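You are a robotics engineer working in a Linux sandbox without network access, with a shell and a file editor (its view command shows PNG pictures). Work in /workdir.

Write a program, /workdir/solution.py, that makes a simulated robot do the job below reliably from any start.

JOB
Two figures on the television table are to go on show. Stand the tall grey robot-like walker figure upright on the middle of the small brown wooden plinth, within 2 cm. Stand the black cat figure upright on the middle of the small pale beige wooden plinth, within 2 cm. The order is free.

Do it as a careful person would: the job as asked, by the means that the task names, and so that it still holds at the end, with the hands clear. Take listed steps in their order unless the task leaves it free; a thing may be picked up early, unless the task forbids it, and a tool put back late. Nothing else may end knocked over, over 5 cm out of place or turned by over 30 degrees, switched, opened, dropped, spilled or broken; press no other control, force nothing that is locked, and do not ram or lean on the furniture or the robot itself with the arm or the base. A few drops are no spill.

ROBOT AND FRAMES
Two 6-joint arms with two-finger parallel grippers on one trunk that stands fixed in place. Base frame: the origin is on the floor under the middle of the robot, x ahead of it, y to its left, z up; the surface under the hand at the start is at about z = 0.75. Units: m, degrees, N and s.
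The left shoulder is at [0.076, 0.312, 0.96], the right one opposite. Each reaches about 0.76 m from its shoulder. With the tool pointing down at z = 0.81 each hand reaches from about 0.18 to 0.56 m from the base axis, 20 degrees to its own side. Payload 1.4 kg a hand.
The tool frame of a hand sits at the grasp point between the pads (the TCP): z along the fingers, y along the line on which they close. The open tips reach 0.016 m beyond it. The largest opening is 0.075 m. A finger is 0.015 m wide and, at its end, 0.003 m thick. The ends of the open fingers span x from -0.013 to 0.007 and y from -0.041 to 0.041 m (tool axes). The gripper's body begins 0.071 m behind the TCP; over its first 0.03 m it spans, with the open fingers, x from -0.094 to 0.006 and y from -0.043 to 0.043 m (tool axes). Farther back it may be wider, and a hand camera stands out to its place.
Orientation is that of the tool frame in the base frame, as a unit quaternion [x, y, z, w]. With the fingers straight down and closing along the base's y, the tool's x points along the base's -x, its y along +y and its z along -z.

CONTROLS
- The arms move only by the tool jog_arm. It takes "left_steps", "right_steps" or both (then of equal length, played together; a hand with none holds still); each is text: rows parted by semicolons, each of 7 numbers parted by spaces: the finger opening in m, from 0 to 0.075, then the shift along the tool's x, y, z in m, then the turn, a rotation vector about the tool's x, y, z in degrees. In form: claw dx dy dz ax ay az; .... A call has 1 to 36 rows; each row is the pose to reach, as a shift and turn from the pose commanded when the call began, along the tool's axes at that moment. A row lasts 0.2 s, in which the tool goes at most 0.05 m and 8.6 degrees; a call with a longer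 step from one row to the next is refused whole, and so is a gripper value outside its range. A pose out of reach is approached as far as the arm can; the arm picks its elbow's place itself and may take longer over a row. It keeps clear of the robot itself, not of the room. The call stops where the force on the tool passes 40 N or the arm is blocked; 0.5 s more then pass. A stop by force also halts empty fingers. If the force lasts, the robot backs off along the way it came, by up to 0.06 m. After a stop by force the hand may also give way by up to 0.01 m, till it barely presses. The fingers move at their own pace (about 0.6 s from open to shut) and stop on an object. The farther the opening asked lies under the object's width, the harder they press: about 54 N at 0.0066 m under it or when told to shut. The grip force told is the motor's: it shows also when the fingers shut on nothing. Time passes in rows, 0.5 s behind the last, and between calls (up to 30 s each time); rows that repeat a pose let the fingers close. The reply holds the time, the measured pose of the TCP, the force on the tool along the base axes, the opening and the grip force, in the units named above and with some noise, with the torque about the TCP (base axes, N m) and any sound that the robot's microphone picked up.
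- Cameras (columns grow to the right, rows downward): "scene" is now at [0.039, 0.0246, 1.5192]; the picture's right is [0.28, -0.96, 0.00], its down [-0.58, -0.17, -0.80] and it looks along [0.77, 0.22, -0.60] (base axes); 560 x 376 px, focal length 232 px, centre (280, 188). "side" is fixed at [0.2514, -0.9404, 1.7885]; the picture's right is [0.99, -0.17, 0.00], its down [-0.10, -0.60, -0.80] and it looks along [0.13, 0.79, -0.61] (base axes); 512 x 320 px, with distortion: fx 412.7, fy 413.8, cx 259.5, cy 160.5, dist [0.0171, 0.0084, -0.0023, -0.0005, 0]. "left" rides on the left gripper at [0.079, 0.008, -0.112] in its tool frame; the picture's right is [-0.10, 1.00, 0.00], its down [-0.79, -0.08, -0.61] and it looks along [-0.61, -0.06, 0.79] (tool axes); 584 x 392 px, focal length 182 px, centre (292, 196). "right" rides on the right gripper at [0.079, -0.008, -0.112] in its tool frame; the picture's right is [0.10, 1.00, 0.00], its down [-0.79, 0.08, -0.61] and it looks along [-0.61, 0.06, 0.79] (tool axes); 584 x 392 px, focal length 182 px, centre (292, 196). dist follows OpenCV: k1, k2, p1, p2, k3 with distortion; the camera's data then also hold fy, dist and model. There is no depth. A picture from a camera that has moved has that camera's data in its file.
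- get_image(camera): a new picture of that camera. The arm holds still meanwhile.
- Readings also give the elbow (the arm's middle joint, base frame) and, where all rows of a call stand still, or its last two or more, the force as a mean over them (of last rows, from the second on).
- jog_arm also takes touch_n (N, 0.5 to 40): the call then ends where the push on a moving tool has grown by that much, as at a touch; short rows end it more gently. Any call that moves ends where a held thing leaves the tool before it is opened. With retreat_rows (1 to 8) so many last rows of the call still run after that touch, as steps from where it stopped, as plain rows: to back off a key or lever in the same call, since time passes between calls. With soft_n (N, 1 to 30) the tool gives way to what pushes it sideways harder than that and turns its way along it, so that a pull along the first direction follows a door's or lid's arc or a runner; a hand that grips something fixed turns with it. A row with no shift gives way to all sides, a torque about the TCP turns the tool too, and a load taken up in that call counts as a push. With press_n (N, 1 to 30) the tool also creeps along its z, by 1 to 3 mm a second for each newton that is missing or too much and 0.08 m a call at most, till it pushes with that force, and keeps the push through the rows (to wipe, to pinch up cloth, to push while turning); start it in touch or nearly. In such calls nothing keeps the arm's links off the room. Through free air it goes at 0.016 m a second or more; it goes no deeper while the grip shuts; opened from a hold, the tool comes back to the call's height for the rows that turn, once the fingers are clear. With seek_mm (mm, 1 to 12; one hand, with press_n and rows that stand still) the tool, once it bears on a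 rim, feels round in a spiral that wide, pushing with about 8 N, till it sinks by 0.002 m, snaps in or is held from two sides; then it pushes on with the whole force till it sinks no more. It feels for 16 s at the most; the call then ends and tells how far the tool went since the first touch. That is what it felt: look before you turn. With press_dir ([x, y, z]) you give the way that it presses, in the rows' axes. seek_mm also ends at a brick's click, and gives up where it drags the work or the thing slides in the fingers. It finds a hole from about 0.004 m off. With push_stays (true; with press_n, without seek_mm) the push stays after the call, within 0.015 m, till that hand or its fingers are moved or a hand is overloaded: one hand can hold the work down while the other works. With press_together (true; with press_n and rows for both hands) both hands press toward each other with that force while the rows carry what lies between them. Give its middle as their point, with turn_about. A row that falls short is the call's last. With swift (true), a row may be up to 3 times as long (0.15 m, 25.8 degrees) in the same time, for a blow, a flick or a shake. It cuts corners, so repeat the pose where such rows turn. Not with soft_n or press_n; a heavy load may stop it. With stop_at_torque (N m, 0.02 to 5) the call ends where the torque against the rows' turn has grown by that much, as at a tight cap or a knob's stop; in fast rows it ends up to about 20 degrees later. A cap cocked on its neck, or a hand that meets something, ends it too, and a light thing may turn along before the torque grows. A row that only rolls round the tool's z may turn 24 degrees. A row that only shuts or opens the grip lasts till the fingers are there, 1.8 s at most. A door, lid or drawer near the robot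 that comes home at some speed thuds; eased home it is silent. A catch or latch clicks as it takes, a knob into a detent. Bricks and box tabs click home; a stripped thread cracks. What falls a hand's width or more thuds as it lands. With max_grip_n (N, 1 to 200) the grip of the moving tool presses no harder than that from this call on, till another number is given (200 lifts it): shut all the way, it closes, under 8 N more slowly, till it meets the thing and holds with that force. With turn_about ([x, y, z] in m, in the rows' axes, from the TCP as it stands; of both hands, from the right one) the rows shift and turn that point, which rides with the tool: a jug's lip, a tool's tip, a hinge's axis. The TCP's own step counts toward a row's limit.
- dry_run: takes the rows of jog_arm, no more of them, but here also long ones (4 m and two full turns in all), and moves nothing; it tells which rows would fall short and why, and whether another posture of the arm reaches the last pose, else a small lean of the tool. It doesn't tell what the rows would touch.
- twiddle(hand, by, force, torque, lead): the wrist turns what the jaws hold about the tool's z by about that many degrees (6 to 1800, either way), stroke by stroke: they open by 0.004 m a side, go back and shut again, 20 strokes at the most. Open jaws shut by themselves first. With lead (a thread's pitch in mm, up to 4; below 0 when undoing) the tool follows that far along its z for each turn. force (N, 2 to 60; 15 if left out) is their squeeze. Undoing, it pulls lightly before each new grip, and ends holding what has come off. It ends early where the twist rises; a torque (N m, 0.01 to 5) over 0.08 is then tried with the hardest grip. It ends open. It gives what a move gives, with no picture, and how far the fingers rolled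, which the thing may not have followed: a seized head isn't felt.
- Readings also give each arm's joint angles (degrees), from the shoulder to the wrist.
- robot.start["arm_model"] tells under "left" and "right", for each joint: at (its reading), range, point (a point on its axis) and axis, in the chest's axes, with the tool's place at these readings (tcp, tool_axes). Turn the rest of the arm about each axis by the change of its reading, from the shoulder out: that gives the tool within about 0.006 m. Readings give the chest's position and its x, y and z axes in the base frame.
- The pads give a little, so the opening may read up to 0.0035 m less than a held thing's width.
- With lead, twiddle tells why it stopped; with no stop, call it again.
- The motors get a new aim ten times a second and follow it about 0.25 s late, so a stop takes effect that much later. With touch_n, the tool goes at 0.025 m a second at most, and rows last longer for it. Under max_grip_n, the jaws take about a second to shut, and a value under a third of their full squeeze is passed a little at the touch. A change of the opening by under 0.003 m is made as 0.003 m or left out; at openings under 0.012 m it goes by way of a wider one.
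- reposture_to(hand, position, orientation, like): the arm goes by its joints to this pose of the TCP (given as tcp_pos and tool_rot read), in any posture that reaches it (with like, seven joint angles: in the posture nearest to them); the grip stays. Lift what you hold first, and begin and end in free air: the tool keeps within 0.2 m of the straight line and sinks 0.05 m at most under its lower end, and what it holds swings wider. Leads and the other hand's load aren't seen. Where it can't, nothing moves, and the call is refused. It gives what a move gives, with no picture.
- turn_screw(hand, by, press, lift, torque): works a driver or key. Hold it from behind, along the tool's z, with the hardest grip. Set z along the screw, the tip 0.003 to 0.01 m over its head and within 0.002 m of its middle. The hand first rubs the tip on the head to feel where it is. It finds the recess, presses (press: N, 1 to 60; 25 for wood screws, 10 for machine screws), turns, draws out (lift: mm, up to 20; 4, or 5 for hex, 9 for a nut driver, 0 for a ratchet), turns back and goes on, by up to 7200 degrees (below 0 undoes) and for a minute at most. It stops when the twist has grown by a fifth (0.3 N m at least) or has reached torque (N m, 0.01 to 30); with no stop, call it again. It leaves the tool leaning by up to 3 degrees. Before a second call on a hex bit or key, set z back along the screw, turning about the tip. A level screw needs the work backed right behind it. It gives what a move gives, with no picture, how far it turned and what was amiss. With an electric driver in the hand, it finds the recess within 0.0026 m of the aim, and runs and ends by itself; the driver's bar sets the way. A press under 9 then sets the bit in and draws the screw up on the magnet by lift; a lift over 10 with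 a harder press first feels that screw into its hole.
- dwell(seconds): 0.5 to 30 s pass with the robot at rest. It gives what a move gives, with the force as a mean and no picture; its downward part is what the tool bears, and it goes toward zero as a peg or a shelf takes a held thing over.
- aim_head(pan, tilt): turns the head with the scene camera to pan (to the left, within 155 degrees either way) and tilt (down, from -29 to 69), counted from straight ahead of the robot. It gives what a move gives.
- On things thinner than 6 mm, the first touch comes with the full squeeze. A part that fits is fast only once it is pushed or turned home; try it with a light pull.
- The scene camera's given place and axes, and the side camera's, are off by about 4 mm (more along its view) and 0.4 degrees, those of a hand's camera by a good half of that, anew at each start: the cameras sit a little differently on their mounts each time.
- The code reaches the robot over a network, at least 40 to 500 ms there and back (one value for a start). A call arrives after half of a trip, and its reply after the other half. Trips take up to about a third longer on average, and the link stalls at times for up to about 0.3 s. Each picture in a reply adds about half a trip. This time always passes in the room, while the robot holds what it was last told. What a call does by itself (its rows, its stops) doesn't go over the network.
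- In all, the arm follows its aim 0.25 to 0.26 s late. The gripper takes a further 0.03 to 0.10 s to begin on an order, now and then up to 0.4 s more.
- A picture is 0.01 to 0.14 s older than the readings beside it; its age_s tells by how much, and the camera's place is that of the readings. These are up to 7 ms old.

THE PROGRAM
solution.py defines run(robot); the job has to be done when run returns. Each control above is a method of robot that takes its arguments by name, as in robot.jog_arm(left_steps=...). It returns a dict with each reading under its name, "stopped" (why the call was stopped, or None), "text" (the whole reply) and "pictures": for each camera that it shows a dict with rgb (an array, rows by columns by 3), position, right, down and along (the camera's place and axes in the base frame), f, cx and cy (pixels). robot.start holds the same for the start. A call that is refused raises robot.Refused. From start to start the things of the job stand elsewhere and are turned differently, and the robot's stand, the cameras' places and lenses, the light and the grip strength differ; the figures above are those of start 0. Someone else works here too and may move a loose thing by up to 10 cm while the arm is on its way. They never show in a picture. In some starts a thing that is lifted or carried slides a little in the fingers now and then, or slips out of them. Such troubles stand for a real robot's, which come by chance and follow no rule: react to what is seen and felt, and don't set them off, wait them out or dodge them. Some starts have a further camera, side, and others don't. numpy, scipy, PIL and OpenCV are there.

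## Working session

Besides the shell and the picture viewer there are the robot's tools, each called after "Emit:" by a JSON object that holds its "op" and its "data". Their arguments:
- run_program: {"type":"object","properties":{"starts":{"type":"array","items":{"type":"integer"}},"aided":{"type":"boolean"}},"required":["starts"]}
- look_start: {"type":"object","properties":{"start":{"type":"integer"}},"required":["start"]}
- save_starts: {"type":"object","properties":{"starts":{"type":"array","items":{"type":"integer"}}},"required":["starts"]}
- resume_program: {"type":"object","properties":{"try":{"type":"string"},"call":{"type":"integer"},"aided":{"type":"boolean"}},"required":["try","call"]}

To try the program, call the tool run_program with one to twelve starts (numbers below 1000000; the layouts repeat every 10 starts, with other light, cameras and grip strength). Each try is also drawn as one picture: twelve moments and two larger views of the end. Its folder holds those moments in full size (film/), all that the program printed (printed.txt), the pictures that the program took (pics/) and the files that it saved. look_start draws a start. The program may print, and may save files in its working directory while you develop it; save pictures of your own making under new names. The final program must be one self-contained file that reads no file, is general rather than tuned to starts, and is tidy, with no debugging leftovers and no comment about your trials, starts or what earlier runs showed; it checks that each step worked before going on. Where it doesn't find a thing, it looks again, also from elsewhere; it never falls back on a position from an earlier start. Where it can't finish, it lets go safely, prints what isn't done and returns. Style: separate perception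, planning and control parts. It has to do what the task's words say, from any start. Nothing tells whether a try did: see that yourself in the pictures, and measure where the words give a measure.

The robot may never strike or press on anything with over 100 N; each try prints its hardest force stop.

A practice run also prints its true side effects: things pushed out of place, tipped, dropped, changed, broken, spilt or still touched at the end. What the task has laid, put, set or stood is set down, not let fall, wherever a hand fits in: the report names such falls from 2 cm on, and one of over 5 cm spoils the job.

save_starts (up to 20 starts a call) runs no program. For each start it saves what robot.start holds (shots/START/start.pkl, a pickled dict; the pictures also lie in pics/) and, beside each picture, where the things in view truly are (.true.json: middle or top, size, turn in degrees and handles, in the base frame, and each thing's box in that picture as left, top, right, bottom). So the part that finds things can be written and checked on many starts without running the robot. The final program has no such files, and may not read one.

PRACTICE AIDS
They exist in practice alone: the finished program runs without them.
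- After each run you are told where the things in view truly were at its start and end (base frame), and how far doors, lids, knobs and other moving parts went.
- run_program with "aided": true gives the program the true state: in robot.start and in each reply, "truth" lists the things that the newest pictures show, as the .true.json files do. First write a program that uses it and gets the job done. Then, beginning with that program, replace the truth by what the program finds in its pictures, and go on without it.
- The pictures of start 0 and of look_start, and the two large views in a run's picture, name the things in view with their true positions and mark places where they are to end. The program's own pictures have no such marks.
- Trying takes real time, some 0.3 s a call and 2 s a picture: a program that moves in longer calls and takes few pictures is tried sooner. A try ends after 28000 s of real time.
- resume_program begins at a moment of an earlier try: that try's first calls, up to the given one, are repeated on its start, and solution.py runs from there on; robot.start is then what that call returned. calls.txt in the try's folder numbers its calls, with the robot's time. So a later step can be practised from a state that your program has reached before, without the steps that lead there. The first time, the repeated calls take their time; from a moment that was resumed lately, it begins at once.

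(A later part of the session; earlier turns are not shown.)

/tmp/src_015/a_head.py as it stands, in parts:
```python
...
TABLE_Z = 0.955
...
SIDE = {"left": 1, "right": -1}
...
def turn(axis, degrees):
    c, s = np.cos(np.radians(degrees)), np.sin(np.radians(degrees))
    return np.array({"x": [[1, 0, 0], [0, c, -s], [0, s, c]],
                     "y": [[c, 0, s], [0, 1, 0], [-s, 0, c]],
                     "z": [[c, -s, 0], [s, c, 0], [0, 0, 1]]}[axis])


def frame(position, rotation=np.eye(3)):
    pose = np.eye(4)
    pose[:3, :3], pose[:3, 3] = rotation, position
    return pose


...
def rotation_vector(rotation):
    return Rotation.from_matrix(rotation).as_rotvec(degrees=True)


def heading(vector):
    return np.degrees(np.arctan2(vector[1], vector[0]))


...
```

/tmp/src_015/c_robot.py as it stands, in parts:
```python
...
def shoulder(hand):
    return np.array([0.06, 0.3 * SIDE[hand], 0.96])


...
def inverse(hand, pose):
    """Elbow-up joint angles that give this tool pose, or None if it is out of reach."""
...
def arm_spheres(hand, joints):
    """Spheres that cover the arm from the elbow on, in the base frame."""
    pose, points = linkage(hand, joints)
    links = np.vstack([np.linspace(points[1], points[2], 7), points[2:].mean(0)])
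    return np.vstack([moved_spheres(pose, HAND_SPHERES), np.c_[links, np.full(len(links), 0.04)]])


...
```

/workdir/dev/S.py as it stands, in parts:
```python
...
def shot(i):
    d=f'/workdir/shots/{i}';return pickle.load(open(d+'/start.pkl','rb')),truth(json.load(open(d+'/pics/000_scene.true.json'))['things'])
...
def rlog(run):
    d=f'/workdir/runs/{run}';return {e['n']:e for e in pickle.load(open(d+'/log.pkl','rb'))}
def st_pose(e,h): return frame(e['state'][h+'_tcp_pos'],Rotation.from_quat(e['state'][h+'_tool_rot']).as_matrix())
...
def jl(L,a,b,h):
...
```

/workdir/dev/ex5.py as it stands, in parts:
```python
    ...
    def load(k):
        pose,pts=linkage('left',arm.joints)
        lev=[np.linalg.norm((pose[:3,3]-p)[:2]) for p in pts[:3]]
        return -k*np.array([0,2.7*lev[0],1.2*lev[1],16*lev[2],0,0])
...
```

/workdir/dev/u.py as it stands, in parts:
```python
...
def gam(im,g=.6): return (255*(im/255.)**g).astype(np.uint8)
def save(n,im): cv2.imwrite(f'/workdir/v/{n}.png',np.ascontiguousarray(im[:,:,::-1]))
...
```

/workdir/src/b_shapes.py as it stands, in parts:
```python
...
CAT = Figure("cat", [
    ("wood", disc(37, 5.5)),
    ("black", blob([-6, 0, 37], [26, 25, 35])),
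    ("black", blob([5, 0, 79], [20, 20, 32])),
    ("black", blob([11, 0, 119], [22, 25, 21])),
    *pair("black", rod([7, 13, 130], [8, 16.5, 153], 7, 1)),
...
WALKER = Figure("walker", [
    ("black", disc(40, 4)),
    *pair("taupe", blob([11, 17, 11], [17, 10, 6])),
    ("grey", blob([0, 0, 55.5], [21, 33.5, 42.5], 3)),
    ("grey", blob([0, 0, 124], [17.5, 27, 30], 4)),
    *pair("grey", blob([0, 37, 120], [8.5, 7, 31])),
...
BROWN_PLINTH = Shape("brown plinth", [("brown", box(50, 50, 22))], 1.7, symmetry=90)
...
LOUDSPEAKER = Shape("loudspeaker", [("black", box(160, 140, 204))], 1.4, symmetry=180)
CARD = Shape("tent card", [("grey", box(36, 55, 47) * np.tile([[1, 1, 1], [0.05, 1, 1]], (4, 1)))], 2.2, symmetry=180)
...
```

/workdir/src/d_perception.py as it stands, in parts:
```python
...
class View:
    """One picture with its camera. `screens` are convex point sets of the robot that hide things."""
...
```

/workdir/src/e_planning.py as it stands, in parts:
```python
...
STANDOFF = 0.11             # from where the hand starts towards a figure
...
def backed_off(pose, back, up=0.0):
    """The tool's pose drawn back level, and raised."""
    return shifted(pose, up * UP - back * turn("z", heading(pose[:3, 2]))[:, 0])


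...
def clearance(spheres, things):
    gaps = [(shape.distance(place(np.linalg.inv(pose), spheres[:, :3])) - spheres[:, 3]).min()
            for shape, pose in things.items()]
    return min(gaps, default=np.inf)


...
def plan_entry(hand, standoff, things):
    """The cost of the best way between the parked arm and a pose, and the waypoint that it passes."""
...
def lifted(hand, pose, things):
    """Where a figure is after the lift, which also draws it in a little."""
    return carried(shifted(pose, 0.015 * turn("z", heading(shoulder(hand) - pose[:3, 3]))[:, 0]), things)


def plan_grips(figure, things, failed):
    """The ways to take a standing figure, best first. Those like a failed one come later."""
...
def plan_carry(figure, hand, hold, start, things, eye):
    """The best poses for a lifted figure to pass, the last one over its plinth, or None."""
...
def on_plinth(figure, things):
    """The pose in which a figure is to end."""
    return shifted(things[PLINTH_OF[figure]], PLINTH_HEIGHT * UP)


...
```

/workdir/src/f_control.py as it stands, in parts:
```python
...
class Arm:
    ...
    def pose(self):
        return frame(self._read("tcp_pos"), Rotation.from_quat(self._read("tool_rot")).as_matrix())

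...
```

```bash
cd /workdir/dev; cat ev2.py; cat > t1.py <<'E'
from S import *
for i in range(10):
    s,W=shot(i)
    print(i,{k.name:(np.round(v[:2,3],3).tolist(),round(heading(v[:3,0]))) for k,v in W.items()})
    T=json.load(open(f'/workdir/shots/{i}/pics/000_scene.true.json'))['things']
    print('    ',[(t['name'],t['centre'],t['size']) for t in T if 'figure' not in t['name'] and t['name']!='plinth'][:8] if i in (1,6) else '')
E
python3 t1.py; grep -h PLAN ../runs/016_*/trace.txt | head -0; for d in ../runs/016_*; do echo $d; grep PLAN $d/trace.txt | head -4; done
```

```text
from S import *
np.set_printoptions(precision=3,suppress=True)
rng=np.random.default_rng(0)
for h in SIDE:
    for k in range(200):
        q=rng.uniform([-60,-40,30,-60,30,-80],[60,60,140,60,150,80]);r=inverse(h,forward(h,q))
        if r is None or abs(r-q).max()>1e-6: print('ik',q,r)
for i in range(10):
    s,W=shot(i);v=View(s['pictures']['scene']);dy=W[BROWN_PLINTH][1,3]-.2
    W[LOUDSPEAKER]=frame([.775,-.125+dy,TABLE_Z],turn('z',6));W[CARD]=frame([.525,.33+dy,TABLE_Z],turn('z',55))
    t0=time.time();todo=[CAT,WALKER]
    while todo:
        g=plan_next(todo,W,v.eye,[])
        if not g: print('none');break
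        f=g.figure;c=plan_carry(f,g.hand,np.linalg.inv(g.pose)@W[f],lifted(g.hand,W[f],W),W,v.eye)
        print(i,f.name,g.hand,'cost %.2f grip %.2f carry %.2f'%(g.cost,[x.cost for x in plan_grips(f,W,[]) if np.allclose(x.pose,g.pose)][0],c.cost),'az',round(heading(g.pose[:3,2])-heading(W[f][:3,3]-shoulder(g.hand))),'pitch',round(np.degrees(np.arcsin(-g.pose[2,2]))),inverse(g.hand,g.pose).round(),'via',c.stops[0][:2,3],'%.1fs'%(time.time()-t0))
        W[f]=on_plinth(f,W);todo.remove(f)
0 {'beige plinth': ([0.453, 0.077], -15), 'brown plinth': ([0.42, 0.3], 0), 'walker': ([0.69, 0.145], 170), 'cat': ([0.565, 0.106], -20)}
     
1 {'beige plinth': ([0.395, -0.114], 17), 'brown plinth': ([0.42, 0.1], 0), 'walker': ([0.69, -0.055], 170), 'cat': ([0.563, -0.118], 28)}
../runs/016_start1
#6 t10 PLAN cat right cost 0.1 pitch 32 az 19
#56 t73 PLAN walker left cost 1.4 pitch -6 az -30
#98 t135 PLAN walker left cost 3.3 pitch -6 az -29
#116 t167 PLAN walker left cost 4.3 pitch -6 az -29
../runs/016_start12
#9 t12 PLAN cat right cost 0.2 pitch 32 az 31
#55 t68 PLAN walker left cost 1.1 pitch 6 az -34
#94 t114 PLAN walker left cost 0.6 pitch 12 az -45
#123 t152 PLAN walker left cost 0.6 pitch 12 az -45
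../runs/016_start13
#9 t11 PLAN cat left cost 0.7 pitch 32 az -42
#59 t61 PLAN walker left cost 0.5 pitch 6 az -30
#118 t114 PLAN None
../runs/016_start20
#9 t12 PLAN cat left cost 0.1 pitch 25 az -22
#60 t67 PLAN walker left cost 0.3 pitch 12 az -26
#122 t124 PLAN None
../runs/016_start21
#6 t9 PLAN cat right cost 0.1 pitch 32 az 20
#59 t64 PLAN walker left cost 1.0 pitch -6 az -29
#122 t125 PLAN None
../runs/016_start22
#9 t11 PLAN cat right cost 0.2 pitch 32 az 30
#62 t66 PLAN walker left cost 1.1 pitch 6 az -34
#89 t98 PLAN walker left cost 1.2 pitch -0 az -46
#119 t133 PLAN walker left cost 1.0 pitch 12 az -47
../runs/016_start23
#9 t12 PLAN cat left cost 0.7 pitch 32 az -42
#66 t73 PLAN walker left cost 0.4 pitch 12 az -18
#129 t133 PLAN None
../runs/016_start24
#9 t12 PLAN walker left cost 0.2 pitch 6 az -22
#69 t74 PLAN cat right cost 0.1 pitch 32 az 27
#115 t122 PLAN None
../runs/016_start25
#9 t12 PLAN cat right cost 0.0 pitch 25 az 31
#50 t64 PLAN walker left cost 1.1 pitch -0 az -34
#109 t125 PLAN None
../runs/016_start26
#9 t13 PLAN walker left cost 3.2 pitch -6 az -36
#34 t52 PLAN walker left cost 3.4 pitch -6 az -49
#66 t97 PLAN walker left cost 3.7 pitch -6 az -25
#93 t136 PLAN walker left cost 3.8 pitch -6 az -36
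../runs/016_start27
#6 t10 PLAN cat right cost 0.4 pitch 32 az 24
#47 t66 PLAN walker left cost 1.0 pitch -6 az -29
#106 t139 PLAN None
../runs/016_start28
#6 t10 PLAN cat right cost 0.4 pitch 32 az 21
#56 t74 PLAN walker left cost 1.5 pitch -6 az -29
#129 t163 PLAN NoneTraceback (most recent call last):
  File "/workdir/dev/t1.py", line 6, in <module>
    print('    ',[(t['name'],t['centre'],t['size']) for t in T if 'figure' not in t['name'] and t['name']!='plinth'][:8] if i in (1,6) else '')
                                         ~^^^^^^^^
KeyError: 'size'
```

```bash
cd /workdir/dev; cat > t1.py <<'E'
from S import *
for i in range(10):
    s,W=shot(i)
    print(i,{k.name:(np.round(v[:2,3],3).tolist(),round(heading(v[:3,0]))) for k,v in W.items()})
s,W=shot(1)
T=json.load(open(f'/workdir/shots/1/pics/000_scene.true.json'))['things']
for t in T: print(t['name'],t.get('centre'),t.get('size'),t.get('yaw'))
ims=[cv2.resize(gam(shot(i)[0]['pictures']['scene']['rgb'],.8)[60:330,120:520],None,fx=2,fy=2,interpolation=cv2.INTER_CUBIC) for i in (1,6,7,8)]
save('lay',np.vstack([np.hstack(ims[:2]),np.hstack(ims[2:])]))
E
python3 t1.py
```

```text
0 {'beige plinth': ([0.453, 0.077], -15), 'brown plinth': ([0.42, 0.3], 0), 'walker': ([0.69, 0.145], 170), 'cat': ([0.565, 0.106], -20)}
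1 {'beige plinth': ([0.395, -0.114], 17), 'brown plinth': ([0.42, 0.1], 0), 'walker': ([0.69, -0.055], 170), 'cat': ([0.563, -0.118], 28)}
2 {'beige plinth': ([0.466, 0.01], -114), 'brown plinth': ([0.42, 0.2], 0), 'walker': ([0.69, 0.045], 170), 'cat': ([0.579, 0.003], 143)}
3 {'beige plinth': ([0.419, 0.063], 84), 'brown plinth': ([0.42, 0.25], 0), 'walker': ([0.69, 0.095], 170), 'cat': ([0.536, 0.024], -172)}
4 {'beige plinth': ([0.433, 0.015], -1), 'brown plinth': ([0.42, 0.2], 0), 'walker': ([0.69, 0.045], 170), 'cat': ([0.49, -0.086], 57)}
5 {'beige plinth': ([0.459, 0.008], 64), 'brown plinth': ([0.42, 0.2], 0), 'walker': ([0.69, 0.045], 170), 'cat': ([0.557, 0.007], 88)}
6 {'beige plinth': ([0.446, 0.023], 34), 'brown plinth': ([0.42, 0.2], 0), 'walker': ([0.702, 0.008], -92), 'cat': ([0.561, -0.079], 69)}
7 {'beige plinth': ([0.428, -0.124], 17), 'brown plinth': ([0.42, 0.1], 0), 'walker': ([0.69, -0.055], 170), 'cat': ([0.529, -0.09], -89)}
8 {'beige plinth': ([0.413, -0.113], -20), 'brown plinth': ([0.42, 0.1], 0), 'walker': ([0.69, -0.055], 170), 'cat': ([0.564, -0.105], 54)}
9 {'beige plinth': ([0.428, 0.015], -39), 'brown plinth': ([0.42, 0.2], 0), 'walker': ([0.69, 0.045], 170), 'cat': ([0.609, -0.089], -93)}
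walker figure [0.69, -0.055, 1.049] [0.091, 0.08, 0.188] -100.0
plinth [0.42, 0.1, 0.966] [0.05, 0.05, 0.022] 0.0
cat figure [0.562, -0.116, 1.032] [0.079, 0.074, 0.154] 118.0
plinth [0.395, -0.114, 0.966] [0.05, 0.05, 0.022] 17.0
tent card [0.525, 0.23, 0.978] [0.055, 0.036, 0.047] -35.0
tent card [0.437, 0.49, 0.987] [0.075, 0.036, 0.064] -35.0
sticky note pad [0.325, -0.61, 0.753] [0.076, 0.076, 0.006] -70.0
remote control power key [0.514, -0.277, 0.976] None None
walker figure [0.398, 0.649, 1.059] [0.091, 0.078, 0.207] -70.0
remote control input key [0.551, -0.284, 0.976] None None
remote control louder key [0.585, -0.29, 0.976] None None
sticky note pad [0.322, -0.72, 0.753] [0.076, 0.076, 0.006] -115.0
remote control [0.585, -0.29, 0.963] [0.045, 0.19, 0.017] 80.0
remote control quieter key [0.619, -0.296, 0.976] None None
disc mailer [0.455, -0.69, 0.756] [0.15, 0.15, 0.012] 2.0
television [0.643, 0.48, 1.266] [1.0, 0.2, 0.622] -70.0
```

View /workdir/v/lay.png

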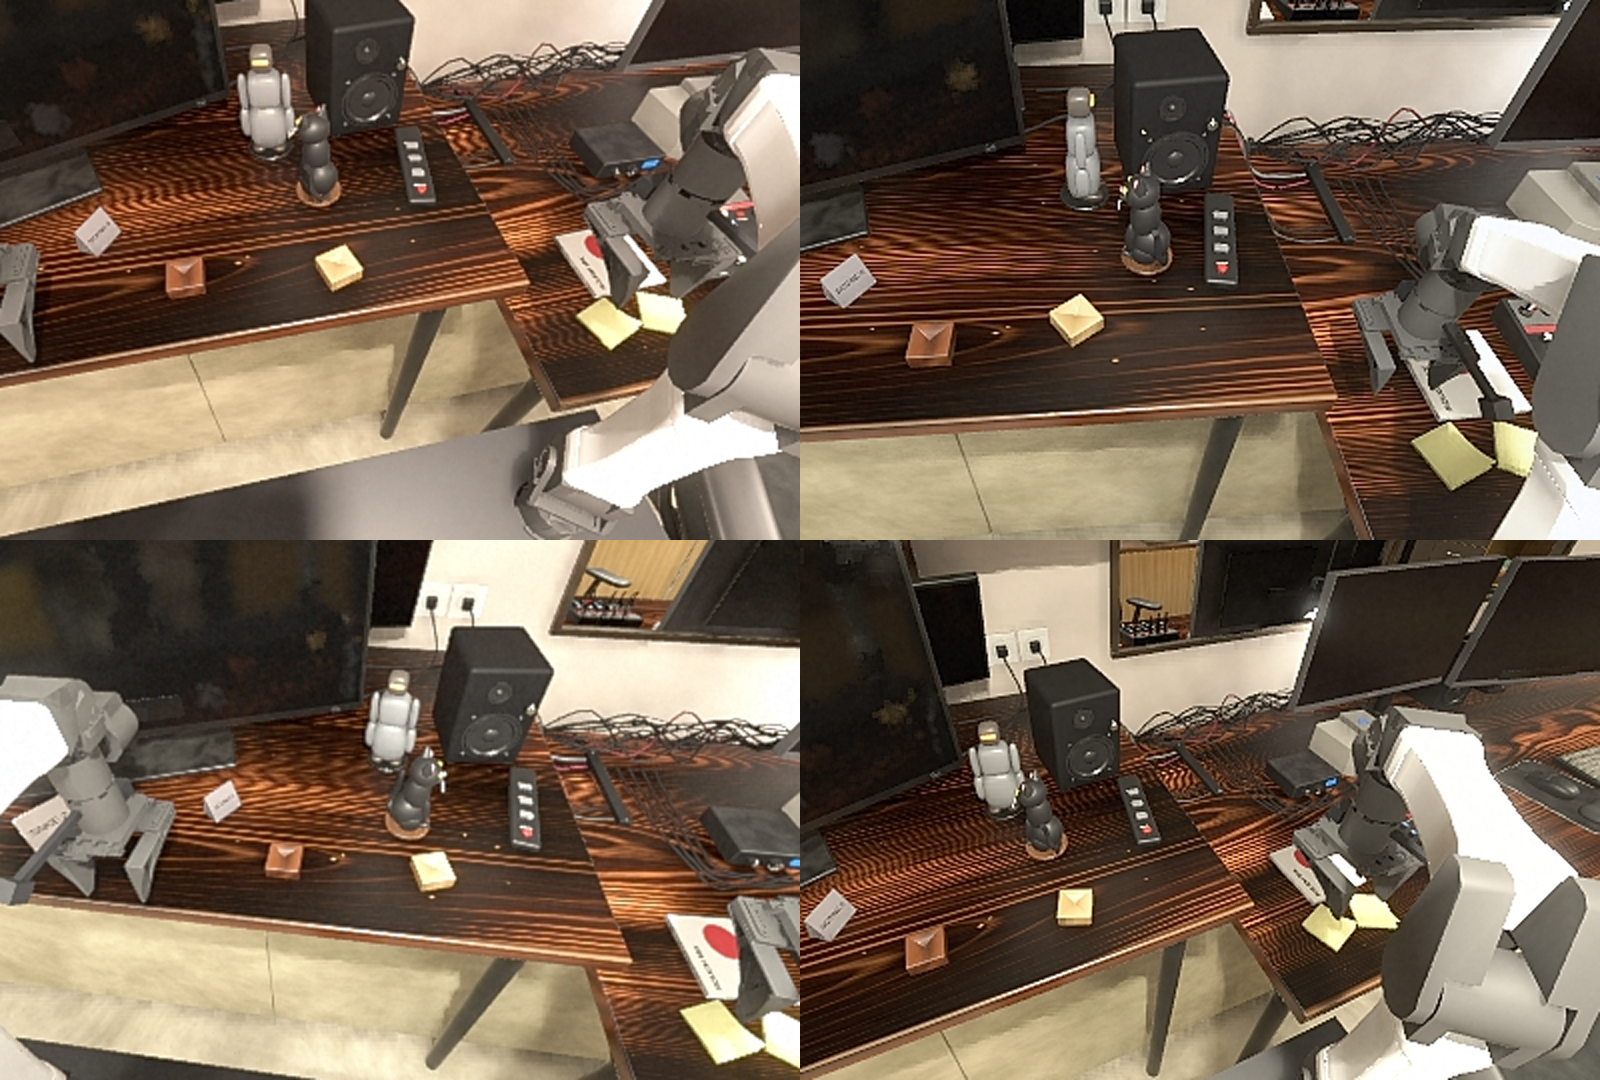

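```bash
cd /workdir/dev; ls ../runs | tr '\n' ' '; cat > bl.py <<'E'
from S import *
np.set_printoptions(precision=0,suppress=True,linewidth=200)
rows=[]
for d in sorted(sum([glob.glob(f'/workdir/runs/{p}*') for p in sys.argv[1:]],[])):
    if not os.path.exists(d+'/log.pkl'): continue
    L=rlog(os.path.basename(d));cmd={}
    for n,e in L.items():
        a=e['args']
        if e['control']=='reposture_to':
            cmd[a['hand']]=frame(a['position'],Rotation.from_quat(a['orientation']).as_matrix())
        if e['control']!='jog_arm': continue
        h='left' if 'left_steps' in a else 'right'
        if h not in cmd: continue
        R=np.array([r.split() for r in a[h+'_steps'].split(';')],float)
        P=[cmd[h]@frame(r[1:4],Rotation.from_rotvec(r[4:],degrees=True).as_matrix()) for r in R]
        m0,m1=st_pose(L[n-1],h),st_pose(e,h)
        st=e['reply']['stopped']
        rows.append(dict(run=os.path.basename(d),n=n,h=h,rows=len(R),lag0=(cmd[h]-m0)[:3,3]*1000,lag1=(P[-1]-m1)[:3,3]*1000,dc=(P[-1]-cmd[h])[:3,3]*1000,dm=(m1-m0)[:3,3]*1000,st=st,text=e['reply']['text'],
           a0=np.linalg.norm(rotation_vector(cmd[h][:3,:3].T@m0[:3,:3])),a1=np.linalg.norm(rotation_vector(P[-1][:3,:3].T@m1[:3,:3])),dt=e['state']['time_s']-L[n-1]['state']['time_s'],F=e['state'][h+'_ft_force']))
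        cmd[h]=m1 if st else P[-1]
N=np.linalg.norm
def p(r): print(r['run'],r['n'],r['h'][0],'rows',r['rows'],'dt %.1f'%r['dt'],'lag0 %.0f (%.1fdeg) lag1 %.0f (%.1fdeg)'%(N(r['lag0']),r['a0'],N(r['lag1']),r['a1']),'dc',r['dc'],'dm',r['dm'],(r['st'] or '')[:60])
for r in rows:
    if r['st']: p(r)
print()
for r in sorted([r for r in rows if not r['st']],key=lambda r:-max(N(r['lag0']),N(r['lag1'])))[:32]: p(r)
E
python3 bl.py 013 014 015 016
```

```text
002_start6 003_start4 004_start3 004_start6 008_start4 009_start4 010_start4 011_start0 011_start1 012_start0 012_start1 012_start2 012_start6 013_start1 014_start1 015_start1 015_start10 015_start12 015_start13 015_start14 015_start15 015_start16 015_start17 015_start18 015_start19 016_start1 016_start12 016_start13 016_start20 016_start21 016_start22 016_start23 016_start24 016_start25 016_start26 016_start27 016_start28 015_start1 32 r rows 1 dt 1.2 lag0 13 (2.5deg) lag1 7 (0.8deg) dc [  3.  -4. -17.] dm [1. 0. 3.] stopped in row 1 (right hand): the held thing left the tool;
015_start12 32 r rows 5 dt 3.4 lag0 31 (4.7deg) lag1 7 (1.1deg) dc [-48.   8.  -1.] dm [-42.   7.  26.] stopped in row 5 (right hand): the held thing left the tool;
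015_start13 25 r rows 5 dt 1.8 lag0 12 (2.2deg) lag1 17 (2.4deg) dc [-16. -10.  40.] dm [-11.  -6.  34.] stopped in row 5 (right hand): the held thing left the tool;
015_start13 53 r rows 5 dt 2.1 lag0 18 (2.9deg) lag1 7 (0.5deg) dc [-13.  -9.  36.] dm [-11.  -7.  47.] stopped in row 5 (right hand): the held thing left the tool;
015_start13 82 r rows 5 dt 2.1 lag0 19 (3.0deg) lag1 10 (0.8deg) dc [-14.  -9.  37.] dm [-11.  -8.  47.] stopped in row 5 (right hand): the held thing left the tool;
015_start13 112 l rows 4 dt 2.0 lag0 39 (5.7deg) lag1 19 (2.7deg) dc [-15.   4.  25.] dm [-17.   6.  46.] stopped in row 4 (left hand): the held thing left the tool; 
015_start13 143 l rows 5 dt 2.8 lag0 59 (8.2deg) lag1 5 (0.8deg) dc [-41.  26.  -6.] dm [-47.  25.  50.] stopped in row 5 (left hand): the held thing left the tool; 
015_start13 178 l rows 4 dt 2.4 lag0 40 (6.8deg) lag1 7 (1.3deg) dc [-34.  21.   0.] dm [-32.  19.  33.] stopped in row 4 (left hand): the held thing left the tool; 
016_start1 76 l rows 2 dt 1.7 lag0 55 (6.8deg) lag1 86 (12.4deg) dc [-5.  3. 23.] dm [-2.  1. -9.] stopped in row 2 (left hand): the arm was blocked; the comma
016_start1 79 l rows 3 dt 2.1 lag0 19 (2.9deg) lag1 55 (7.2deg) dc [-5.  3. 31.] dm [ 0.  0. -4.] stopped in row 3 (left hand): the arm was blocked; the comma
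016_start1 84 l rows 1 dt 1.5 lag0 42 (4.9deg) lag1 44 (5.3deg) dc [-2.  1. -3.] dm [-2.  0. -5.] stopped in row 1 (left hand): the arm was blocked; the comma
016_start12 84 l rows 4 dt 3.1 lag0 62 (8.5deg) lag1 9 (1.1deg) dc [-34.  37.  -7.] dm [-40.  37.  47.] stopped in row 4 (left hand): the held thing left the tool; 
016_start12 113 l rows 4 dt 1.6 lag0 39 (5.7deg) lag1 11 (2.1deg) dc [-14.   8.  28.] dm [-19.   7.  55.] stopped in row 4 (left hand): the held thing left the tool; 
016_start22 79 l rows 4 dt 1.7 lag0 28 (4.9deg) lag1 14 (2.0deg) dc [-18.   7.  33.] dm [-17.   4.  48.] stopped in row 4 (left hand): the held thing left the tool; 
016_start22 109 l rows 4 dt 2.4 lag0 41 (5.7deg) lag1 8 (1.4deg) dc [-41.  26.   9.] dm [-44.  26.  42.] stopped in row 4 (left hand): the held thing left the tool; 
016_start26 26 l rows 2 dt 1.6 lag0 88 (12.0deg) lag1 111 (16.4deg) dc [ -9. -12.  -5.] dm [3. 5. 5.] stopped in row 2 (left hand): the arm was blocked (hand on s
016_start26 195 l rows 2 dt 1.6 lag0 85 (12.3deg) lag1 112 (17.2deg) dc [ -3.   2. -20.] dm [-0.  0.  8.] stopped in row 2 (left hand): the arm was blocked (hand on s

016_start26 149 l rows 2 dt 1.2 lag0 78 (10.5deg) lag1 93 (12.8deg) dc [ -3.  -2. -15.] dm [-0. -0. -0.] 
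016_start26 151 l rows 3 dt 2.0 lag0 93 (12.8deg) lag1 62 (11.0deg) dc [-25.  34.  31.] dm [-29.  18.   0.] 
016_start26 25 l rows 2 dt 1.1 lag0 70 (9.3deg) lag1 88 (12.0deg) dc [-10. -13. -10.] dm [-1. -1.  0.] 
016_start26 220 l rows 2 dt 1.1 lag0 73 (10.1deg) lag1 87 (12.4deg) dc [  3.   7. -15.] dm [ 2.  3. -0.] 
016_start26 222 l rows 3 dt 2.1 lag0 87 (12.4deg) lag1 55 (9.1deg) dc [-29.  29.  31.] dm [-26.  22.  -2.] 
016_start26 194 l rows 2 dt 1.2 lag0 65 (8.8deg) lag1 85 (12.3deg) dc [ -1.   2. -20.] dm [ 0.  0. -1.] 
016_start26 148 l rows 2 dt 1.2 lag0 63 (8.4deg) lag1 78 (10.5deg) dc [ -1.  -1. -16.] dm [-0.  0. -0.] 
016_start26 53 l rows 2 dt 1.2 lag0 63 (8.1deg) lag1 77 (10.1deg) dc [ -3.  -2. -15.] dm [-0. -1. -1.] 
016_start26 55 l rows 3 dt 1.9 lag0 77 (10.1deg) lag1 47 (8.3deg) dc [-25.  35.  31.] dm [-27.  21.   0.] 
016_start26 219 l rows 2 dt 1.2 lag0 58 (7.7deg) lag1 73 (10.1deg) dc [ -1.  -5. -15.] dm [-1. -3. -1.] 
016_start26 24 l rows 2 dt 1.2 lag0 56 (7.2deg) lag1 70 (9.3deg) dc [ -9. -15.  -3.] dm [-0. -1. -3.] 
016_start26 193 l rows 2 dt 1.2 lag0 40 (5.4deg) lag1 65 (8.8deg) dc [ -2.  -7. -26.] dm [ 0. -4. -1.] 
015_start1 115 l rows 2 dt 1.2 lag0 52 (6.3deg) lag1 64 (8.4deg) dc [-3.  3. 17.] dm [-1.  1.  4.] 
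015_start1 118 l rows 5 dt 3.1 lag0 64 (8.4deg) lag1 50 (7.4deg) dc [-44.  29.   1.] dm [-46.  29.  16.] 
015_start16 26 l rows 2 dt 1.0 lag0 53 (6.8deg) lag1 63 (8.8deg) dc [-4.  1. 21.] dm [-2.  0. 11.] 
015_start16 29 l rows 5 dt 2.0 lag0 63 (8.8deg) lag1 50 (7.6deg) dc [-44.  33.  -6.] dm [-47.  32.   8.] 
016_start26 52 l rows 2 dt 1.1 lag0 49 (6.2deg) lag1 63 (8.1deg) dc [  1.   1. -15.] dm [ 0.  1. -0.] 
016_start26 147 l rows 2 dt 1.1 lag0 47 (6.1deg) lag1 63 (8.4deg) dc [ -1.  -1. -17.] dm [-0.  0. -1.] 
016_start26 152 l rows 3 dt 1.5 lag0 62 (11.0deg) lag1 22 (4.4deg) dc [-25.  40.  32.] dm [-24.  44.  -8.] 
016_start12 81 l rows 2 dt 1.1 lag0 57 (7.6deg) lag1 62 (8.5deg) dc [-2. -0. 19.] dm [-1. -1. 14.] 
015_start12 57 l rows 2 dt 1.1 lag0 54 (7.1deg) lag1 61 (8.1deg) dc [-3.  1. 12.] dm [-1.  1.  5.] 
015_start12 60 l rows 5 dt 2.5 lag0 61 (8.1deg) lag1 46 (7.6deg) dc [-42.  29.   2.] dm [-47.  27.  16.] 
015_start18 75 l rows 2 dt 1.3 lag0 54 (6.9deg) lag1 59 (8.1deg) dc [-6. -2. 16.] dm [-4.  0. 12.] 
015_start18 78 l rows 5 dt 3.1 lag0 59 (8.1deg) lag1 53 (8.0deg) dc [-41.  27.  -2.] dm [-43.  27.   4.] 
015_start13 140 l rows 2 dt 1.1 lag0 53 (7.1deg) lag1 59 (8.2deg) dc [-2.  0. 14.] dm [-1.  1.  8.] 
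016_start26 218 l rows 2 dt 1.2 lag0 43 (5.3deg) lag1 58 (7.7deg) dc [  3.   6. -16.] dm [ 0.  3. -0.] 
015_start15 75 l rows 2 dt 1.0 lag0 48 (6.6deg) lag1 58 (7.8deg) dc [-2.  3. 16.] dm [-2.  2.  6.] 
015_start15 78 l rows 5 dt 2.4 lag0 58 (7.8deg) lag1 47 (7.1deg) dc [-42.  28.  -1.] dm [-45.  27.  10.] 
016_start21 82 l rows 2 dt 1.0 lag0 55 (7.4deg) lag1 58 (8.1deg) dc [-7. -1. 18.] dm [-4. -0. 16.] 
016_start21 85 l rows 4 dt 2.4 lag0 58 (8.1deg) lag1 51 (7.5deg) dc [-42.  25.  -4.] dm [-45.  26.   2.] 
016_start12 80 l rows 4 dt 1.5 lag0 29 (4.5deg) lag1 57 (7.6deg) dc [-16.   6.  34.] dm [-11.   5.   7.] 
016_start27 65 l rows 2 dt 1.3 lag0 53 (6.9deg) lag1 57 (7.9deg) dc [-5.  1. 13.] dm [-5.  1.  9.] 
```

```bash
cd /workdir/dev; cat > t1.py <<'E'
from S import *
L=rlog('016_start1')
for n in (76,79,84): print(L[n]['reply']['stopped'])
jl(L,69,90,'left')
print(L[76]['reply']['text'][:900])
L=rlog('016_start26')
for n in (26,195): print(L[n]['reply']['stopped'])
for r,a,b in (('015_start1',111,119),('016_start21',78,86),('016_start27',61,69),('016_start28',72,80)):
    print(r);jl(rlog(r),a,b,'left')
E
python3 t1.py; sed -n '/#56/,/#98/p' ../runs/016_start1/trace.txt | grep -v "fit scene" | cut -c1-170
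```

```text
stopped in row 2 (left hand): the arm was blocked; the commanded pose is now the measured one
stopped in row 3 (left hand): the arm was blocked; the commanded pose is now the measured one
stopped in row 1 (left hand): the arm was blocked; the commanded pose is now the measured one
70 t 95.1 1 cmd [ 1.8 -1.9 -2.9] at [ 691.   -57.3 1136.5] [ 52.3  49.7 -24. ] F [-3.6, 1.8, 0.5] gap 0.075 [('wal', [0.69, -0.055, 1.049], 0)] 
72 t 97.6 3 cmd [0. 0. 0.] at [ 690.5  -57.9 1137.7] [ 52.2  49.7 -24.3] F [-5.6, 3.5, -0.9] gap 0.0351 [('wal', [0.691, -0.053, 1.05], 1)] 
74 t 99.8 3 cmd [-7.3  4.1 44.5] at [ 690.4  -57.6 1139.8] [ 52.2  49.7 -24.5] F [-4.0, 2.4, -2.6] gap 0.0351 [('wal', [0.691, -0.053, 1.05], 1)] 
75 t 101.4 4 cmd [-12.7   7.1  27.3] at [ 681.4  -51.6 1148.7] [ 48.5  52.4 -21.6] F [5.7, -4.7, -2.3] gap 0.0351 [('wal', [0.679, -0.047, 1.058], 2)] 
76 t 103.1 2 cmd [-2.7  1.2 23.2] at [ 679.2  -50.9 1140.1] [ 47.9  52.9 -18.8] F [-1.2, 0.5, -2.1] gap 0.0351 [('wal', [0.674, -0.044, 1.052], 5)] stopped in row 2 (left hand): the arm wa
78 t 105.2 3 cmd [ 1.4 -0.8 22.1] at [ 681.9  -52.6 1143.3] [ 48.8  52.  -20.4] F [-9.3, 4.6, -5.7] gap 0.0351 [('wal', [0.678, -0.046, 1.054], 3)] 
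79 t 107.3 3 cmd [-4.1  2.4 31.8] at [ 682.3  -52.5 1139.7] [ 48.9  52.  -19.8] F [-1.2, 1.1, -1.2] gap 0.0351 [('wal', [0.678, -0.046, 1.051], 4)] stopped in row 3 (left hand): the arm wa
80 t 108.7 3 cmd [ 8.8 -7.6 19. ] at [ 692.7  -59.9 1141.1] [ 53.9  43.  -16.2] F [3.1, -2.5, -1.2] gap 0.0351 [('wal', [0.69, -0.052, 1.051], 3)] 
81 t 110.0 2 cmd [-2.2  5.6 37.1] at [ 692.   -57.1 1162.9] [ 53.6  41.1 -16.7] F [-13.5, 8.5, -7.1] gap 0.0351 [('wal', [0.691, -0.053, 1.073], 1)] 
82 t 111.1 1 cmd [-0.2  0.1 -8.2] at [ 692.5  -58.2 1158.4] [ 53.8  42.  -17.8] F [-0.9, -0.4, -3.0] gap 0.0351 [('wal', [0.692, -0.054, 1.067], 1)] 
83 t 112.2 1 cmd [-0.8  1.1 -2.9] at [ 693.9  -58.  1143. ] [ 53.7  44.5 -19.1] F [7.7, -5.0, -1.8] gap 0.0345 [('wal', [0.691, -0.053, 1.051], 1)] 
84 t 113.7 1 cmd [-2.5  1.2 -2.8] at [ 691.7  -57.6 1138.1] [ 52.6  48.2 -22.3] F [-3.3, 1.4, -0.8] gap 0.0342 [('wal', [0.69, -0.053, 1.05], 1)] stopped in row 1 (left hand): the arm wa
85 t 114.8 1 cmd [-0.2  0.1 -4.1] at [ 691.8  -57.9 1138.2] [ 52.7  48.5 -23.1] F [6.4, -3.1, 2.8] gap 0.0342 [('wal', [0.691, -0.053, 1.049], 1)] 
86 t 115.8 1 cmd [-1.2  0.9  2.6] at [ 691.3  -57.4 1138.1] [ 52.4  49.1 -23.7] F [0.6, -0.9, 0.0] gap 0.0342 [('wal', [0.69, -0.052, 1.049], 0)] 
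87 t 116.8 1 cmd [  1.9  -2.1 -12. ] at [ 691.   -58.3 1137. ] [ 52.5  49.3 -23.9] F [-5.7, 2.0, -1.6] gap 0.0342 [('wal', [0.69, -0.053, 1.049], 0)] 
88 t 118.3 3 cmd [  3.6  -1.9 -45. ] at [ 691.   -58.7 1135.5] [ 52.5  49.3 -23.7] F [4.5, -3.6, 4.1] gap 0.0342 [('wal', [0.69, -0.053, 1.049], 0)] 
89 t 120.1 3 cmd [0. 0. 0.] at [ 690.9  -59.4 1126.3] [ 52.6  49.5 -22.2] F [1.7, -1.6, 3.4] gap 0.0744 [('wal', [0.693, -0.048, 1.051], 3)] 
90 t 121.6 3 cmd [-37.   21.4  23.5] at [ 661.1  -39.  1128. ] [ 41.4  67.1 -26.7] F [10.1, -5.7, 3.5] gap 0.0744 [('wal', [0.672, -0.035, 1.056], 15)] 
time_s: 103.1
left_tcp_pos: [0.6792, -0.0509, 1.1401]
left_tool_rot: [0.157, 0.637, -0.202, 0.727]
left_ft_force: [-1.2, 0.5, -2.1]
left_ft_torque: [-0.1, -0.12, 0.0]
left_finger_gap: 0.0351
left_gripper_force: 45.8
left_joint angles: [29.5, 47.8, 0.0, 52.9, -18.7, 90.0, 1.7]
left_elbow: [0.2481, 0.194, 1.137]
right_tcp_pos: [0.2706, -0.4405, 1.2192]
right_tool_rot: [0.259, 0.85, -0.134, 0.439]
right_ft_force: [0.4, 0.1, 1.1]
right_ft_torque: [-0.03, -0.03, -0.01]
right_finger_gap: 0.075
right_gripper_force: 0.1
right_joint angles: [-33.6, -22.8, 0.0, 77.4, 70.8, 90.2, 0.2]
right_elbow: [-0.008, -0.2539, 1.2031]
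left joints allow a turn about the tool's z of: [110.0, -110.0]
chest position: [0.0001, 0.0002, 0.9601]
chest axes: [[1.0, 0.0, -0.0001], [0.0, 1.0, 0.0], [0.0001, 0.0, 1.0]]
head pan, tilt: [7.9, 45.0]
stops so far: 1
stopped in row 2 (left hand): the arm was blocked; the comma
stopped in row 2 (left hand): the arm was blocked (hand on something outside); the commanded pose is now the measured one
stopped in row 2 (left hand): the arm was blocked (hand on something outside); the commanded pose is now the measured one
015_start1
111 t 151.9 3 cmd [0. 0. 0.] at [ 692.1  -60.6 1139.6] [ 53.3  47.9 -24.1] F [-2.5, 1.6, -0.3] gap 0.0345 [('wal', [0.691, -0.053, 1.05], 1)] 
113 t 154.0 3 cmd [-7.7  4.1 44.6] at [ 692.2  -60.  1141.7] [ 53.3  47.9 -24.4] F [-0.6, 1.4, -2.1] gap 0.0345 [('wal', [0.691, -0.053, 1.05], 1)] 
114 t 155.7 4 cmd [-12.7   7.1  30.3] at [ 681.9  -54.7 1153.7] [ 49.2  51.4 -22.7] F [7.0, -3.5, -3.2] gap 0.0345 [('wal', [0.679, -0.048, 1.061], 2)] 
115 t 156.9 2 cmd [-1.2  2.  17.1] at [ 680.8  -53.9 1157.9] [ 48.9  50.4 -20.6] F [-5.6, 3.1, -8.2] gap 0.0345 [('wal', [0.678, -0.046, 1.065], 2)] 
118 t 160.0 5 cmd [-43.5  28.7   8.9] at [ 634.6  -25.4 1173.6] [ 33.4  75.3 -32.4] F [10.8, -8.0, -0.5] gap 0.0345 [('wal', [0.633, -0.022, 1.081], 1)] 
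119 t 161.1 1 cmd [  1.   -4.7 -21.4] at [ 634.2  -26.9 1165.1] [ 33.5  76.  -32.3] F [-3.8, 2.8, -3.3] gap 0.0345 [('wal', [0.632, -0.021, 1.074], 2)] 
016_start21
78 t 86.7 3 cmd [0. 0. 0.] at [ 679.5  -54.8 1138.5] [ 48.5  57.1 -28.8] F [-0.8, -0.1, 1.5] gap 0.0356 [('wal', [0.69, -0.055, 1.049], 0)] 
80 t 88.3 3 cmd [-7.3  4.2 43.7] at [ 678.9  -54.8 1140.9] [ 48.4  57.2 -29.1] F [0.4, -1.2, -1.1] gap 0.0356 [('wal', [0.69, -0.055, 1.049], 0)] 
81 t 89.8 4 cmd [-12.8   7.1  32. ] at [ 670.   -48.8 1149.2] [ 44.8  59.1 -25. ] F [4.2, -3.5, -3.9] gap 0.0356 [('wal', [0.677, -0.047, 1.056], 2)] 
82 t 90.8 2 cmd [-4.7 -2.5 18.4] at [ 666.4  -49.3 1164.9] [ 44.1  59.  -26.2] F [7.9, -4.9, -0.9] gap 0.0356 [('wal', [0.678, -0.047, 1.072], 0)] 
85 t 93.2 4 cmd [-42.1  24.7   2.6] at [ 621.6  -23.5 1166.5] [ 30.6  81.  -35.1] F [9.8, -5.7, -1.5] gap 0.0356 [('wal', [0.633, -0.023, 1.074], 0)] 
016_start27
61 t 89.5 3 cmd [0. 0. 0.] at [ 677.5  -56.5 1132.8] [ 48.1  56.6 -25.1] F [-1.9, 1.2, 0.3] gap 0.0361 [('wal', [0.69, -0.054, 1.049], 1)] 
63 t 91.7 3 cmd [-6.6  3.7 43.8] at [ 677.4  -56.2 1134.9] [ 48.   56.4 -24.9] F [-4.8, 2.8, -4.5] gap 0.0361 [('wal', [0.691, -0.054, 1.049], 1)] 
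64 t 93.3 4 cmd [-13.4   7.6  30.2] at [ 667.5  -50.9 1148.2] [ 44.5  58.1 -21.8] F [8.2, -4.9, -1.2] gap 0.0361 [('wal', [0.679, -0.047, 1.061], 2)] 
65 t 94.6 2 cmd [-3.3  0.1 13.7] at [ 662.9  -50.3 1157.4] [ 43.2  59.3 -22.6] F [14.3, -6.4, -1.1] gap 0.0361 [('wal', [0.677, -0.047, 1.07], 1)] 
68 t 97.5 4 cmd [-41.7  23.9   4.6] at [ 621.3  -24.3 1158.3] [ 30.4  80.1 -30.8] F [9.5, -5.2, -1.0] gap 0.0361 [('wal', [0.633, -0.023, 1.072], 1)] 
016_start28
72 t 99.1 1 cmd [ 6.3  2.3 -7. ] at [ 692.9  -55.9 1130.9] [ 53.2  44.4 -14.7] F [-2.4, 0.9, -0.2] gap 0.075 [('wal', [0.69, -0.055, 1.049], 0)] 
73 t 100.2 1 cmd [ 2.8  0.8 -6.1] at [ 696.8  -54.9 1118.8] [ 54.4  43.8 -13.8] F [-10.6, 5.4, -2.3] gap 0.075 [('wal', [0.69, -0.055, 1.049], 0)] 
74 t 101.2 1 cmd [-7.1 -5.9 14.9] at [ 694.6  -58.2 1121.1] [ 54.2  43.9 -14.2] F [0.2, -0.8, -1.1] gap 0.075 [('wal', [0.69, -0.055, 1.049], 0)] 
75 t 102.4 1 cmd [2.8 6.3 3.7] at [ 695.6  -56.7 1124.7] [ 54.2  44.  -15. ] F [12.1, -7.5, 2.5] gap 0.075 [('wal', [0.69, -0.055, 1.049], 0)] 
77 t 104.1 1 cmd [  6.6   0.8 -11.2] at [ 698.9  -53.8 1129.2] [ 54.9  41.8 -13.9] F [-10.0, 4.5, -3.1] gap 0.075 [('wal', [0.69, -0.055, 1.049], 0)] 
78 t 105.2 1 cmd [ 1.6 -1.5 -8.9] at [ 700.6  -54.8 1122.6] [ 55.7  41.5 -13.9] F [-6.6, 2.4, 0.7] gap 0.075 [('wal', [0.69, -0.055, 1.049], 0)] 
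80 t 107.0 1 cmd [-8.  -1.4 10.5] at [ 698.7  -57.3 1108.1] [ 55.1  45.2 -16.3] F [9.6, -5.2, 0.1] gap 0.075 [('wal', [0.69, -0.055, 1.049], 0)] 
#56 t73    search walker -0.01/1.00 [406 85] y-115 -0.03/0.98 [388 107] y-12 -0.04/1.00 [398 83] y64 err [-284 140 22] tilt 0
#56 t73    search cat 1.60/0.95 [399 -118] y43 1.12/0.96 [399 -117] y84 0.74/0.93 [403 -117] y180 err [0 -4 -0] tilt 0
#56 t73    search walker 2.07/1.00 [691 -59] y172 1.99/1.00 [693 -59] y168 1.97/1.00 [691 -59] y161 err [1 -4 0] tilt 0
#56 t73    search brown plinth 2.63/1.00 [424 97] y-0 1.07/1.00 [492 -406] y8 0.86/1.00 [403 429] y60 err [4 -3 0] tilt 0
#56 t73    search loudspeaker 2.22/1.00 [768 -225] y0 2.21/1.00 [769 -225] y1 2.00/1.00 [779 -229] y85 
#56 t73    search tent card 2.88/1.00 [527 226] y56 1.72/1.00 [445 511] y54 1.65/1.00 [449 479] y53 
#56 t73 PLAN walker left cost 1.4 pitch -6 az -30
#56 t73 Transfer.take
#58 t81    search walker 2.08/0.70 [692 -58] y169 2.07/0.70 [692 -58] y168 2.02/0.70 [691 -58] y-13 err [2 -3 0] tilt 0
#60 t85   go (2 calls) left at [600 -7 1125] off [-1 0 1] 0.5deg J3 91 lag [-2 8 3 -7 -2 -0] F [1 -1 3]
#61 t85    search walker 1.82/0.66 [692 -59] y168 1.79/0.58 [694 -59] y-22 1.74/0.65 [692 -59] y159 err [2 -4 0] tilt 0
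#62 t85    fit left walker score 1.94 shown 0.45 at [692 -64 974] d [1 -5 19] lean 4.8 err [2 -9 19] tilt 0
#64 t89   go (2 calls) left at [641 -29 1143] off [0 -0 -0] 0.2deg J3 76 lag [-2 8 -6 2 -3 5] F [-5 3 -1]
#65 t89    search walker 2.11/0.39 [692 -59] y-16 2.05/0.39 [693 -59] y-16 1.94/0.42 [692 -59] y160 err [2 -4 0] tilt 0
#66 t89    fit left walker score 1.83 shown 0.21 at [695 -68 973] d [3 -4 -1] lean 6.3 err [5 -13 18] tilt 0
#68 t94   go (2 calls) left at [688 -56 1143] off [1 1 1] 0.2deg J3 50 lag [-1 8 -2 1 -1 -2] F [-2 1 0]
#69 t94    fit left walker score 1.69 shown 0.07 at [691 -70 968] d [-3 -2 -5] lean 5.6 err [1 -15 13] tilt 0
#70 t95   go (1 calls) left at [691 -57 1136] off [1 1 -1] 0.2deg J3 50 lag [-1 7 -4 -2 -1 -1] F [-4 2 0]
#71 t95    fit left walker score 1.54 shown 0.09 at [692 -73 969] d [1 -2 0] lean 6.4 err [2 -18 14] tilt 0
#72 t98   set_fingers (1 calls) gap 0.0351 at [690 -58 1138]
#73 t98    fit left walker score 1.69 shown 0.08 at [691 -71 970] d [-1 1 2] lean 5.9 err [-0 -18 14] tilt 1
#73 t98 Transfer.lift
#76 t103   ! stopped stopped in row 2 (left hand): the arm was blocked; the commanded pose is now the measured one
#77 t103    fit left walker score 1.90 shown 0.08 at [663 -51 975] d [-5 7 2] lean 4.5 err [-11 -7 17] tilt 5
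#79 t107   ! stopped stopped in row 3 (left hand): the arm was blocked; the commanded pose is now the measured one
Setback: the left arm didn't get through: stopped in row 3 (left hand): the arm was blocked; the commanded pose is now the measured one.
#79 t107 Transfer.abandon
#81 t110   go (2 calls) left at [692 -57 1163] off [1 1 -1] 0.4deg J3 41 lag [-1 -34 -10 -63 -3 1] F [-14 8 -7]
#84 t114   ! stopped stopped in row 1 (left hand): the arm was blocked; the commanded pose is now the measured one
Setback: the left arm didn't get through: stopped in row 1 (left hand): the arm was blocked; the commanded pose is now the measured one.
#87 t117   lower (3 calls) [0 40] -> True at [691 -58 1137]
#89 t120   set_fingers (1 calls) gap 0.0744 at [691 -59 1126]
#92 t124   go (3 calls) left at [622 -20 1156] off [-0 -0 0] 0.3deg J3 81 lag [0 -30 22 -62 -2 -1] F [5 -2 0]
#94 t127   go (2 calls) left at [598 -4 1227] off [2 -1 0] 0.3deg J3 75 lag [1 -43 32 -61 1 0] F [-3 1 -4]
#96 t134   park (2 calls) left
#98 t135    search walker -0.01/1.00 [406 84] y-114 -0.02/0.98 [389 109] y-7 -0.03/1.00 [398 82] y64 err [-297 141 22] tilt 0
```

```bash
cd /workdir/dev
cat > t1.py <<'E'
from S import *
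np.set_printoptions(precision=3,suppress=True)
for i in (1,7,8,6):
    s,W=shot(i);v=View(s['pictures']['scene']);dy=W[BROWN_PLINTH][1,3]-.2
    W[LOUDSPEAKER]=frame([.772,-.125+dy,TABLE_Z],turn('z',2));W[CARD]=frame([.525,.33+dy,TABLE_Z],turn('z',55))
    W[CAT]=on_plinth(CAT,W)
    G=plan_grips(WALKER,W,[])
    for h in SIDE:
      for g in [g for g in G if g.hand==h][:3]:
        e=plan_entry(h,backed_off(g.pose,STANDOFF),W)[0]
        c=plan_carry(WALKER,h,np.linalg.inv(g.pose)@W[WALKER],lifted(h,W[WALKER],W),W,v.eye)
        q=inverse(h,g.pose)
        print(i,h,'grip %.2f entry %.2f carry %s'%(g.cost,e,c and round(c.cost,2)),'az',round(heading(g.pose[:3,2])-heading(W[WALKER][:3,3]-shoulder(h))),'pitch',g.handle.pitch,'J3 %.0f'%q[2],{k.name:round(clearance(arm_spheres(h,q),{k:W[k]}),3) for k in (CAT,LOUDSPEAKER)})
E
python3 t1.py
```

```text
1 left grip 1.19 entry 0.00 carry 0.0 az 0 pitch -6 J3 42 {'cat': np.float64(0.107), 'loudspeaker': np.float64(0.053)}
1 left grip 1.79 entry 0.00 carry 0.01 az 12 pitch -6 J3 38 {'cat': np.float64(0.077), 'loudspeaker': np.float64(0.051)}
1 left grip 1.79 entry 0.00 carry 0.01 az -12 pitch -6 J3 38 {'cat': np.float64(0.136), 'loudspeaker': np.float64(0.057)}
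1 right grip 5.00 entry 0.00 carry 1.17 az 12 pitch 6 J3 50 {'cat': np.float64(0.014), 'loudspeaker': np.float64(0.017)}
1 right grip 6.56 entry 0.01 carry 1.67 az 12 pitch 12 J3 33 {'cat': np.float64(0.012), 'loudspeaker': np.float64(0.018)}
7 left grip 1.19 entry 0.00 carry 0.0 az 0 pitch -6 J3 42 {'cat': np.float64(0.1), 'loudspeaker': np.float64(0.053)}
7 left grip 1.79 entry 0.00 carry 0.01 az 12 pitch -6 J3 38 {'cat': np.float64(0.068), 'loudspeaker': np.float64(0.051)}
7 left grip 1.79 entry 0.00 carry 0.01 az -12 pitch -6 J3 38 {'cat': np.float64(0.13), 'loudspeaker': np.float64(0.057)}
7 right grip 6.25 entry 4.55 carry 1.88 az 12 pitch 12 J3 33 {'cat': np.float64(0.013), 'loudspeaker': np.float64(0.018)}
7 right grip 6.36 entry 4.07 carry 1.17 az 12 pitch 6 J3 50 {'cat': np.float64(0.01), 'loudspeaker': np.float64(0.017)}
8 left grip 1.19 entry 0.00 carry 0.0 az 0 pitch -6 J3 42 {'cat': np.float64(0.098), 'loudspeaker': np.float64(0.053)}
8 left grip 1.79 entry 0.00 carry 0.01 az 12 pitch -6 J3 38 {'cat': np.float64(0.067), 'loudspeaker': np.float64(0.051)}
8 left grip 1.79 entry 0.00 carry 0.01 az -12 pitch -6 J3 38 {'cat': np.float64(0.127), 'loudspeaker': np.float64(0.057)}
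8 right grip 5.12 entry 0.31 carry 1.14 az 12 pitch 6 J3 50 {'cat': np.float64(0.013), 'loudspeaker': np.float64(0.017)}
8 right grip 5.50 entry 0.69 carry 1.45 az 12 pitch 12 J3 33 {'cat': np.float64(0.015), 'loudspeaker': np.float64(0.018)}
6 left grip 4.03 entry 0.00 carry 0.32 az -24 pitch -6 J3 42 {'cat': np.float64(0.057), 'loudspeaker': np.float64(0.021)}
6 left grip 4.51 entry 0.06 carry 0.32 az -12 pitch -6 J3 52 {'cat': np.float64(0.033), 'loudspeaker': np.float64(0.016)}
6 left grip 4.70 entry 0.01 carry 0.33 az -12 pitch 0 J3 42 {'cat': np.float64(0.039), 'loudspeaker': np.float64(0.016)}
```

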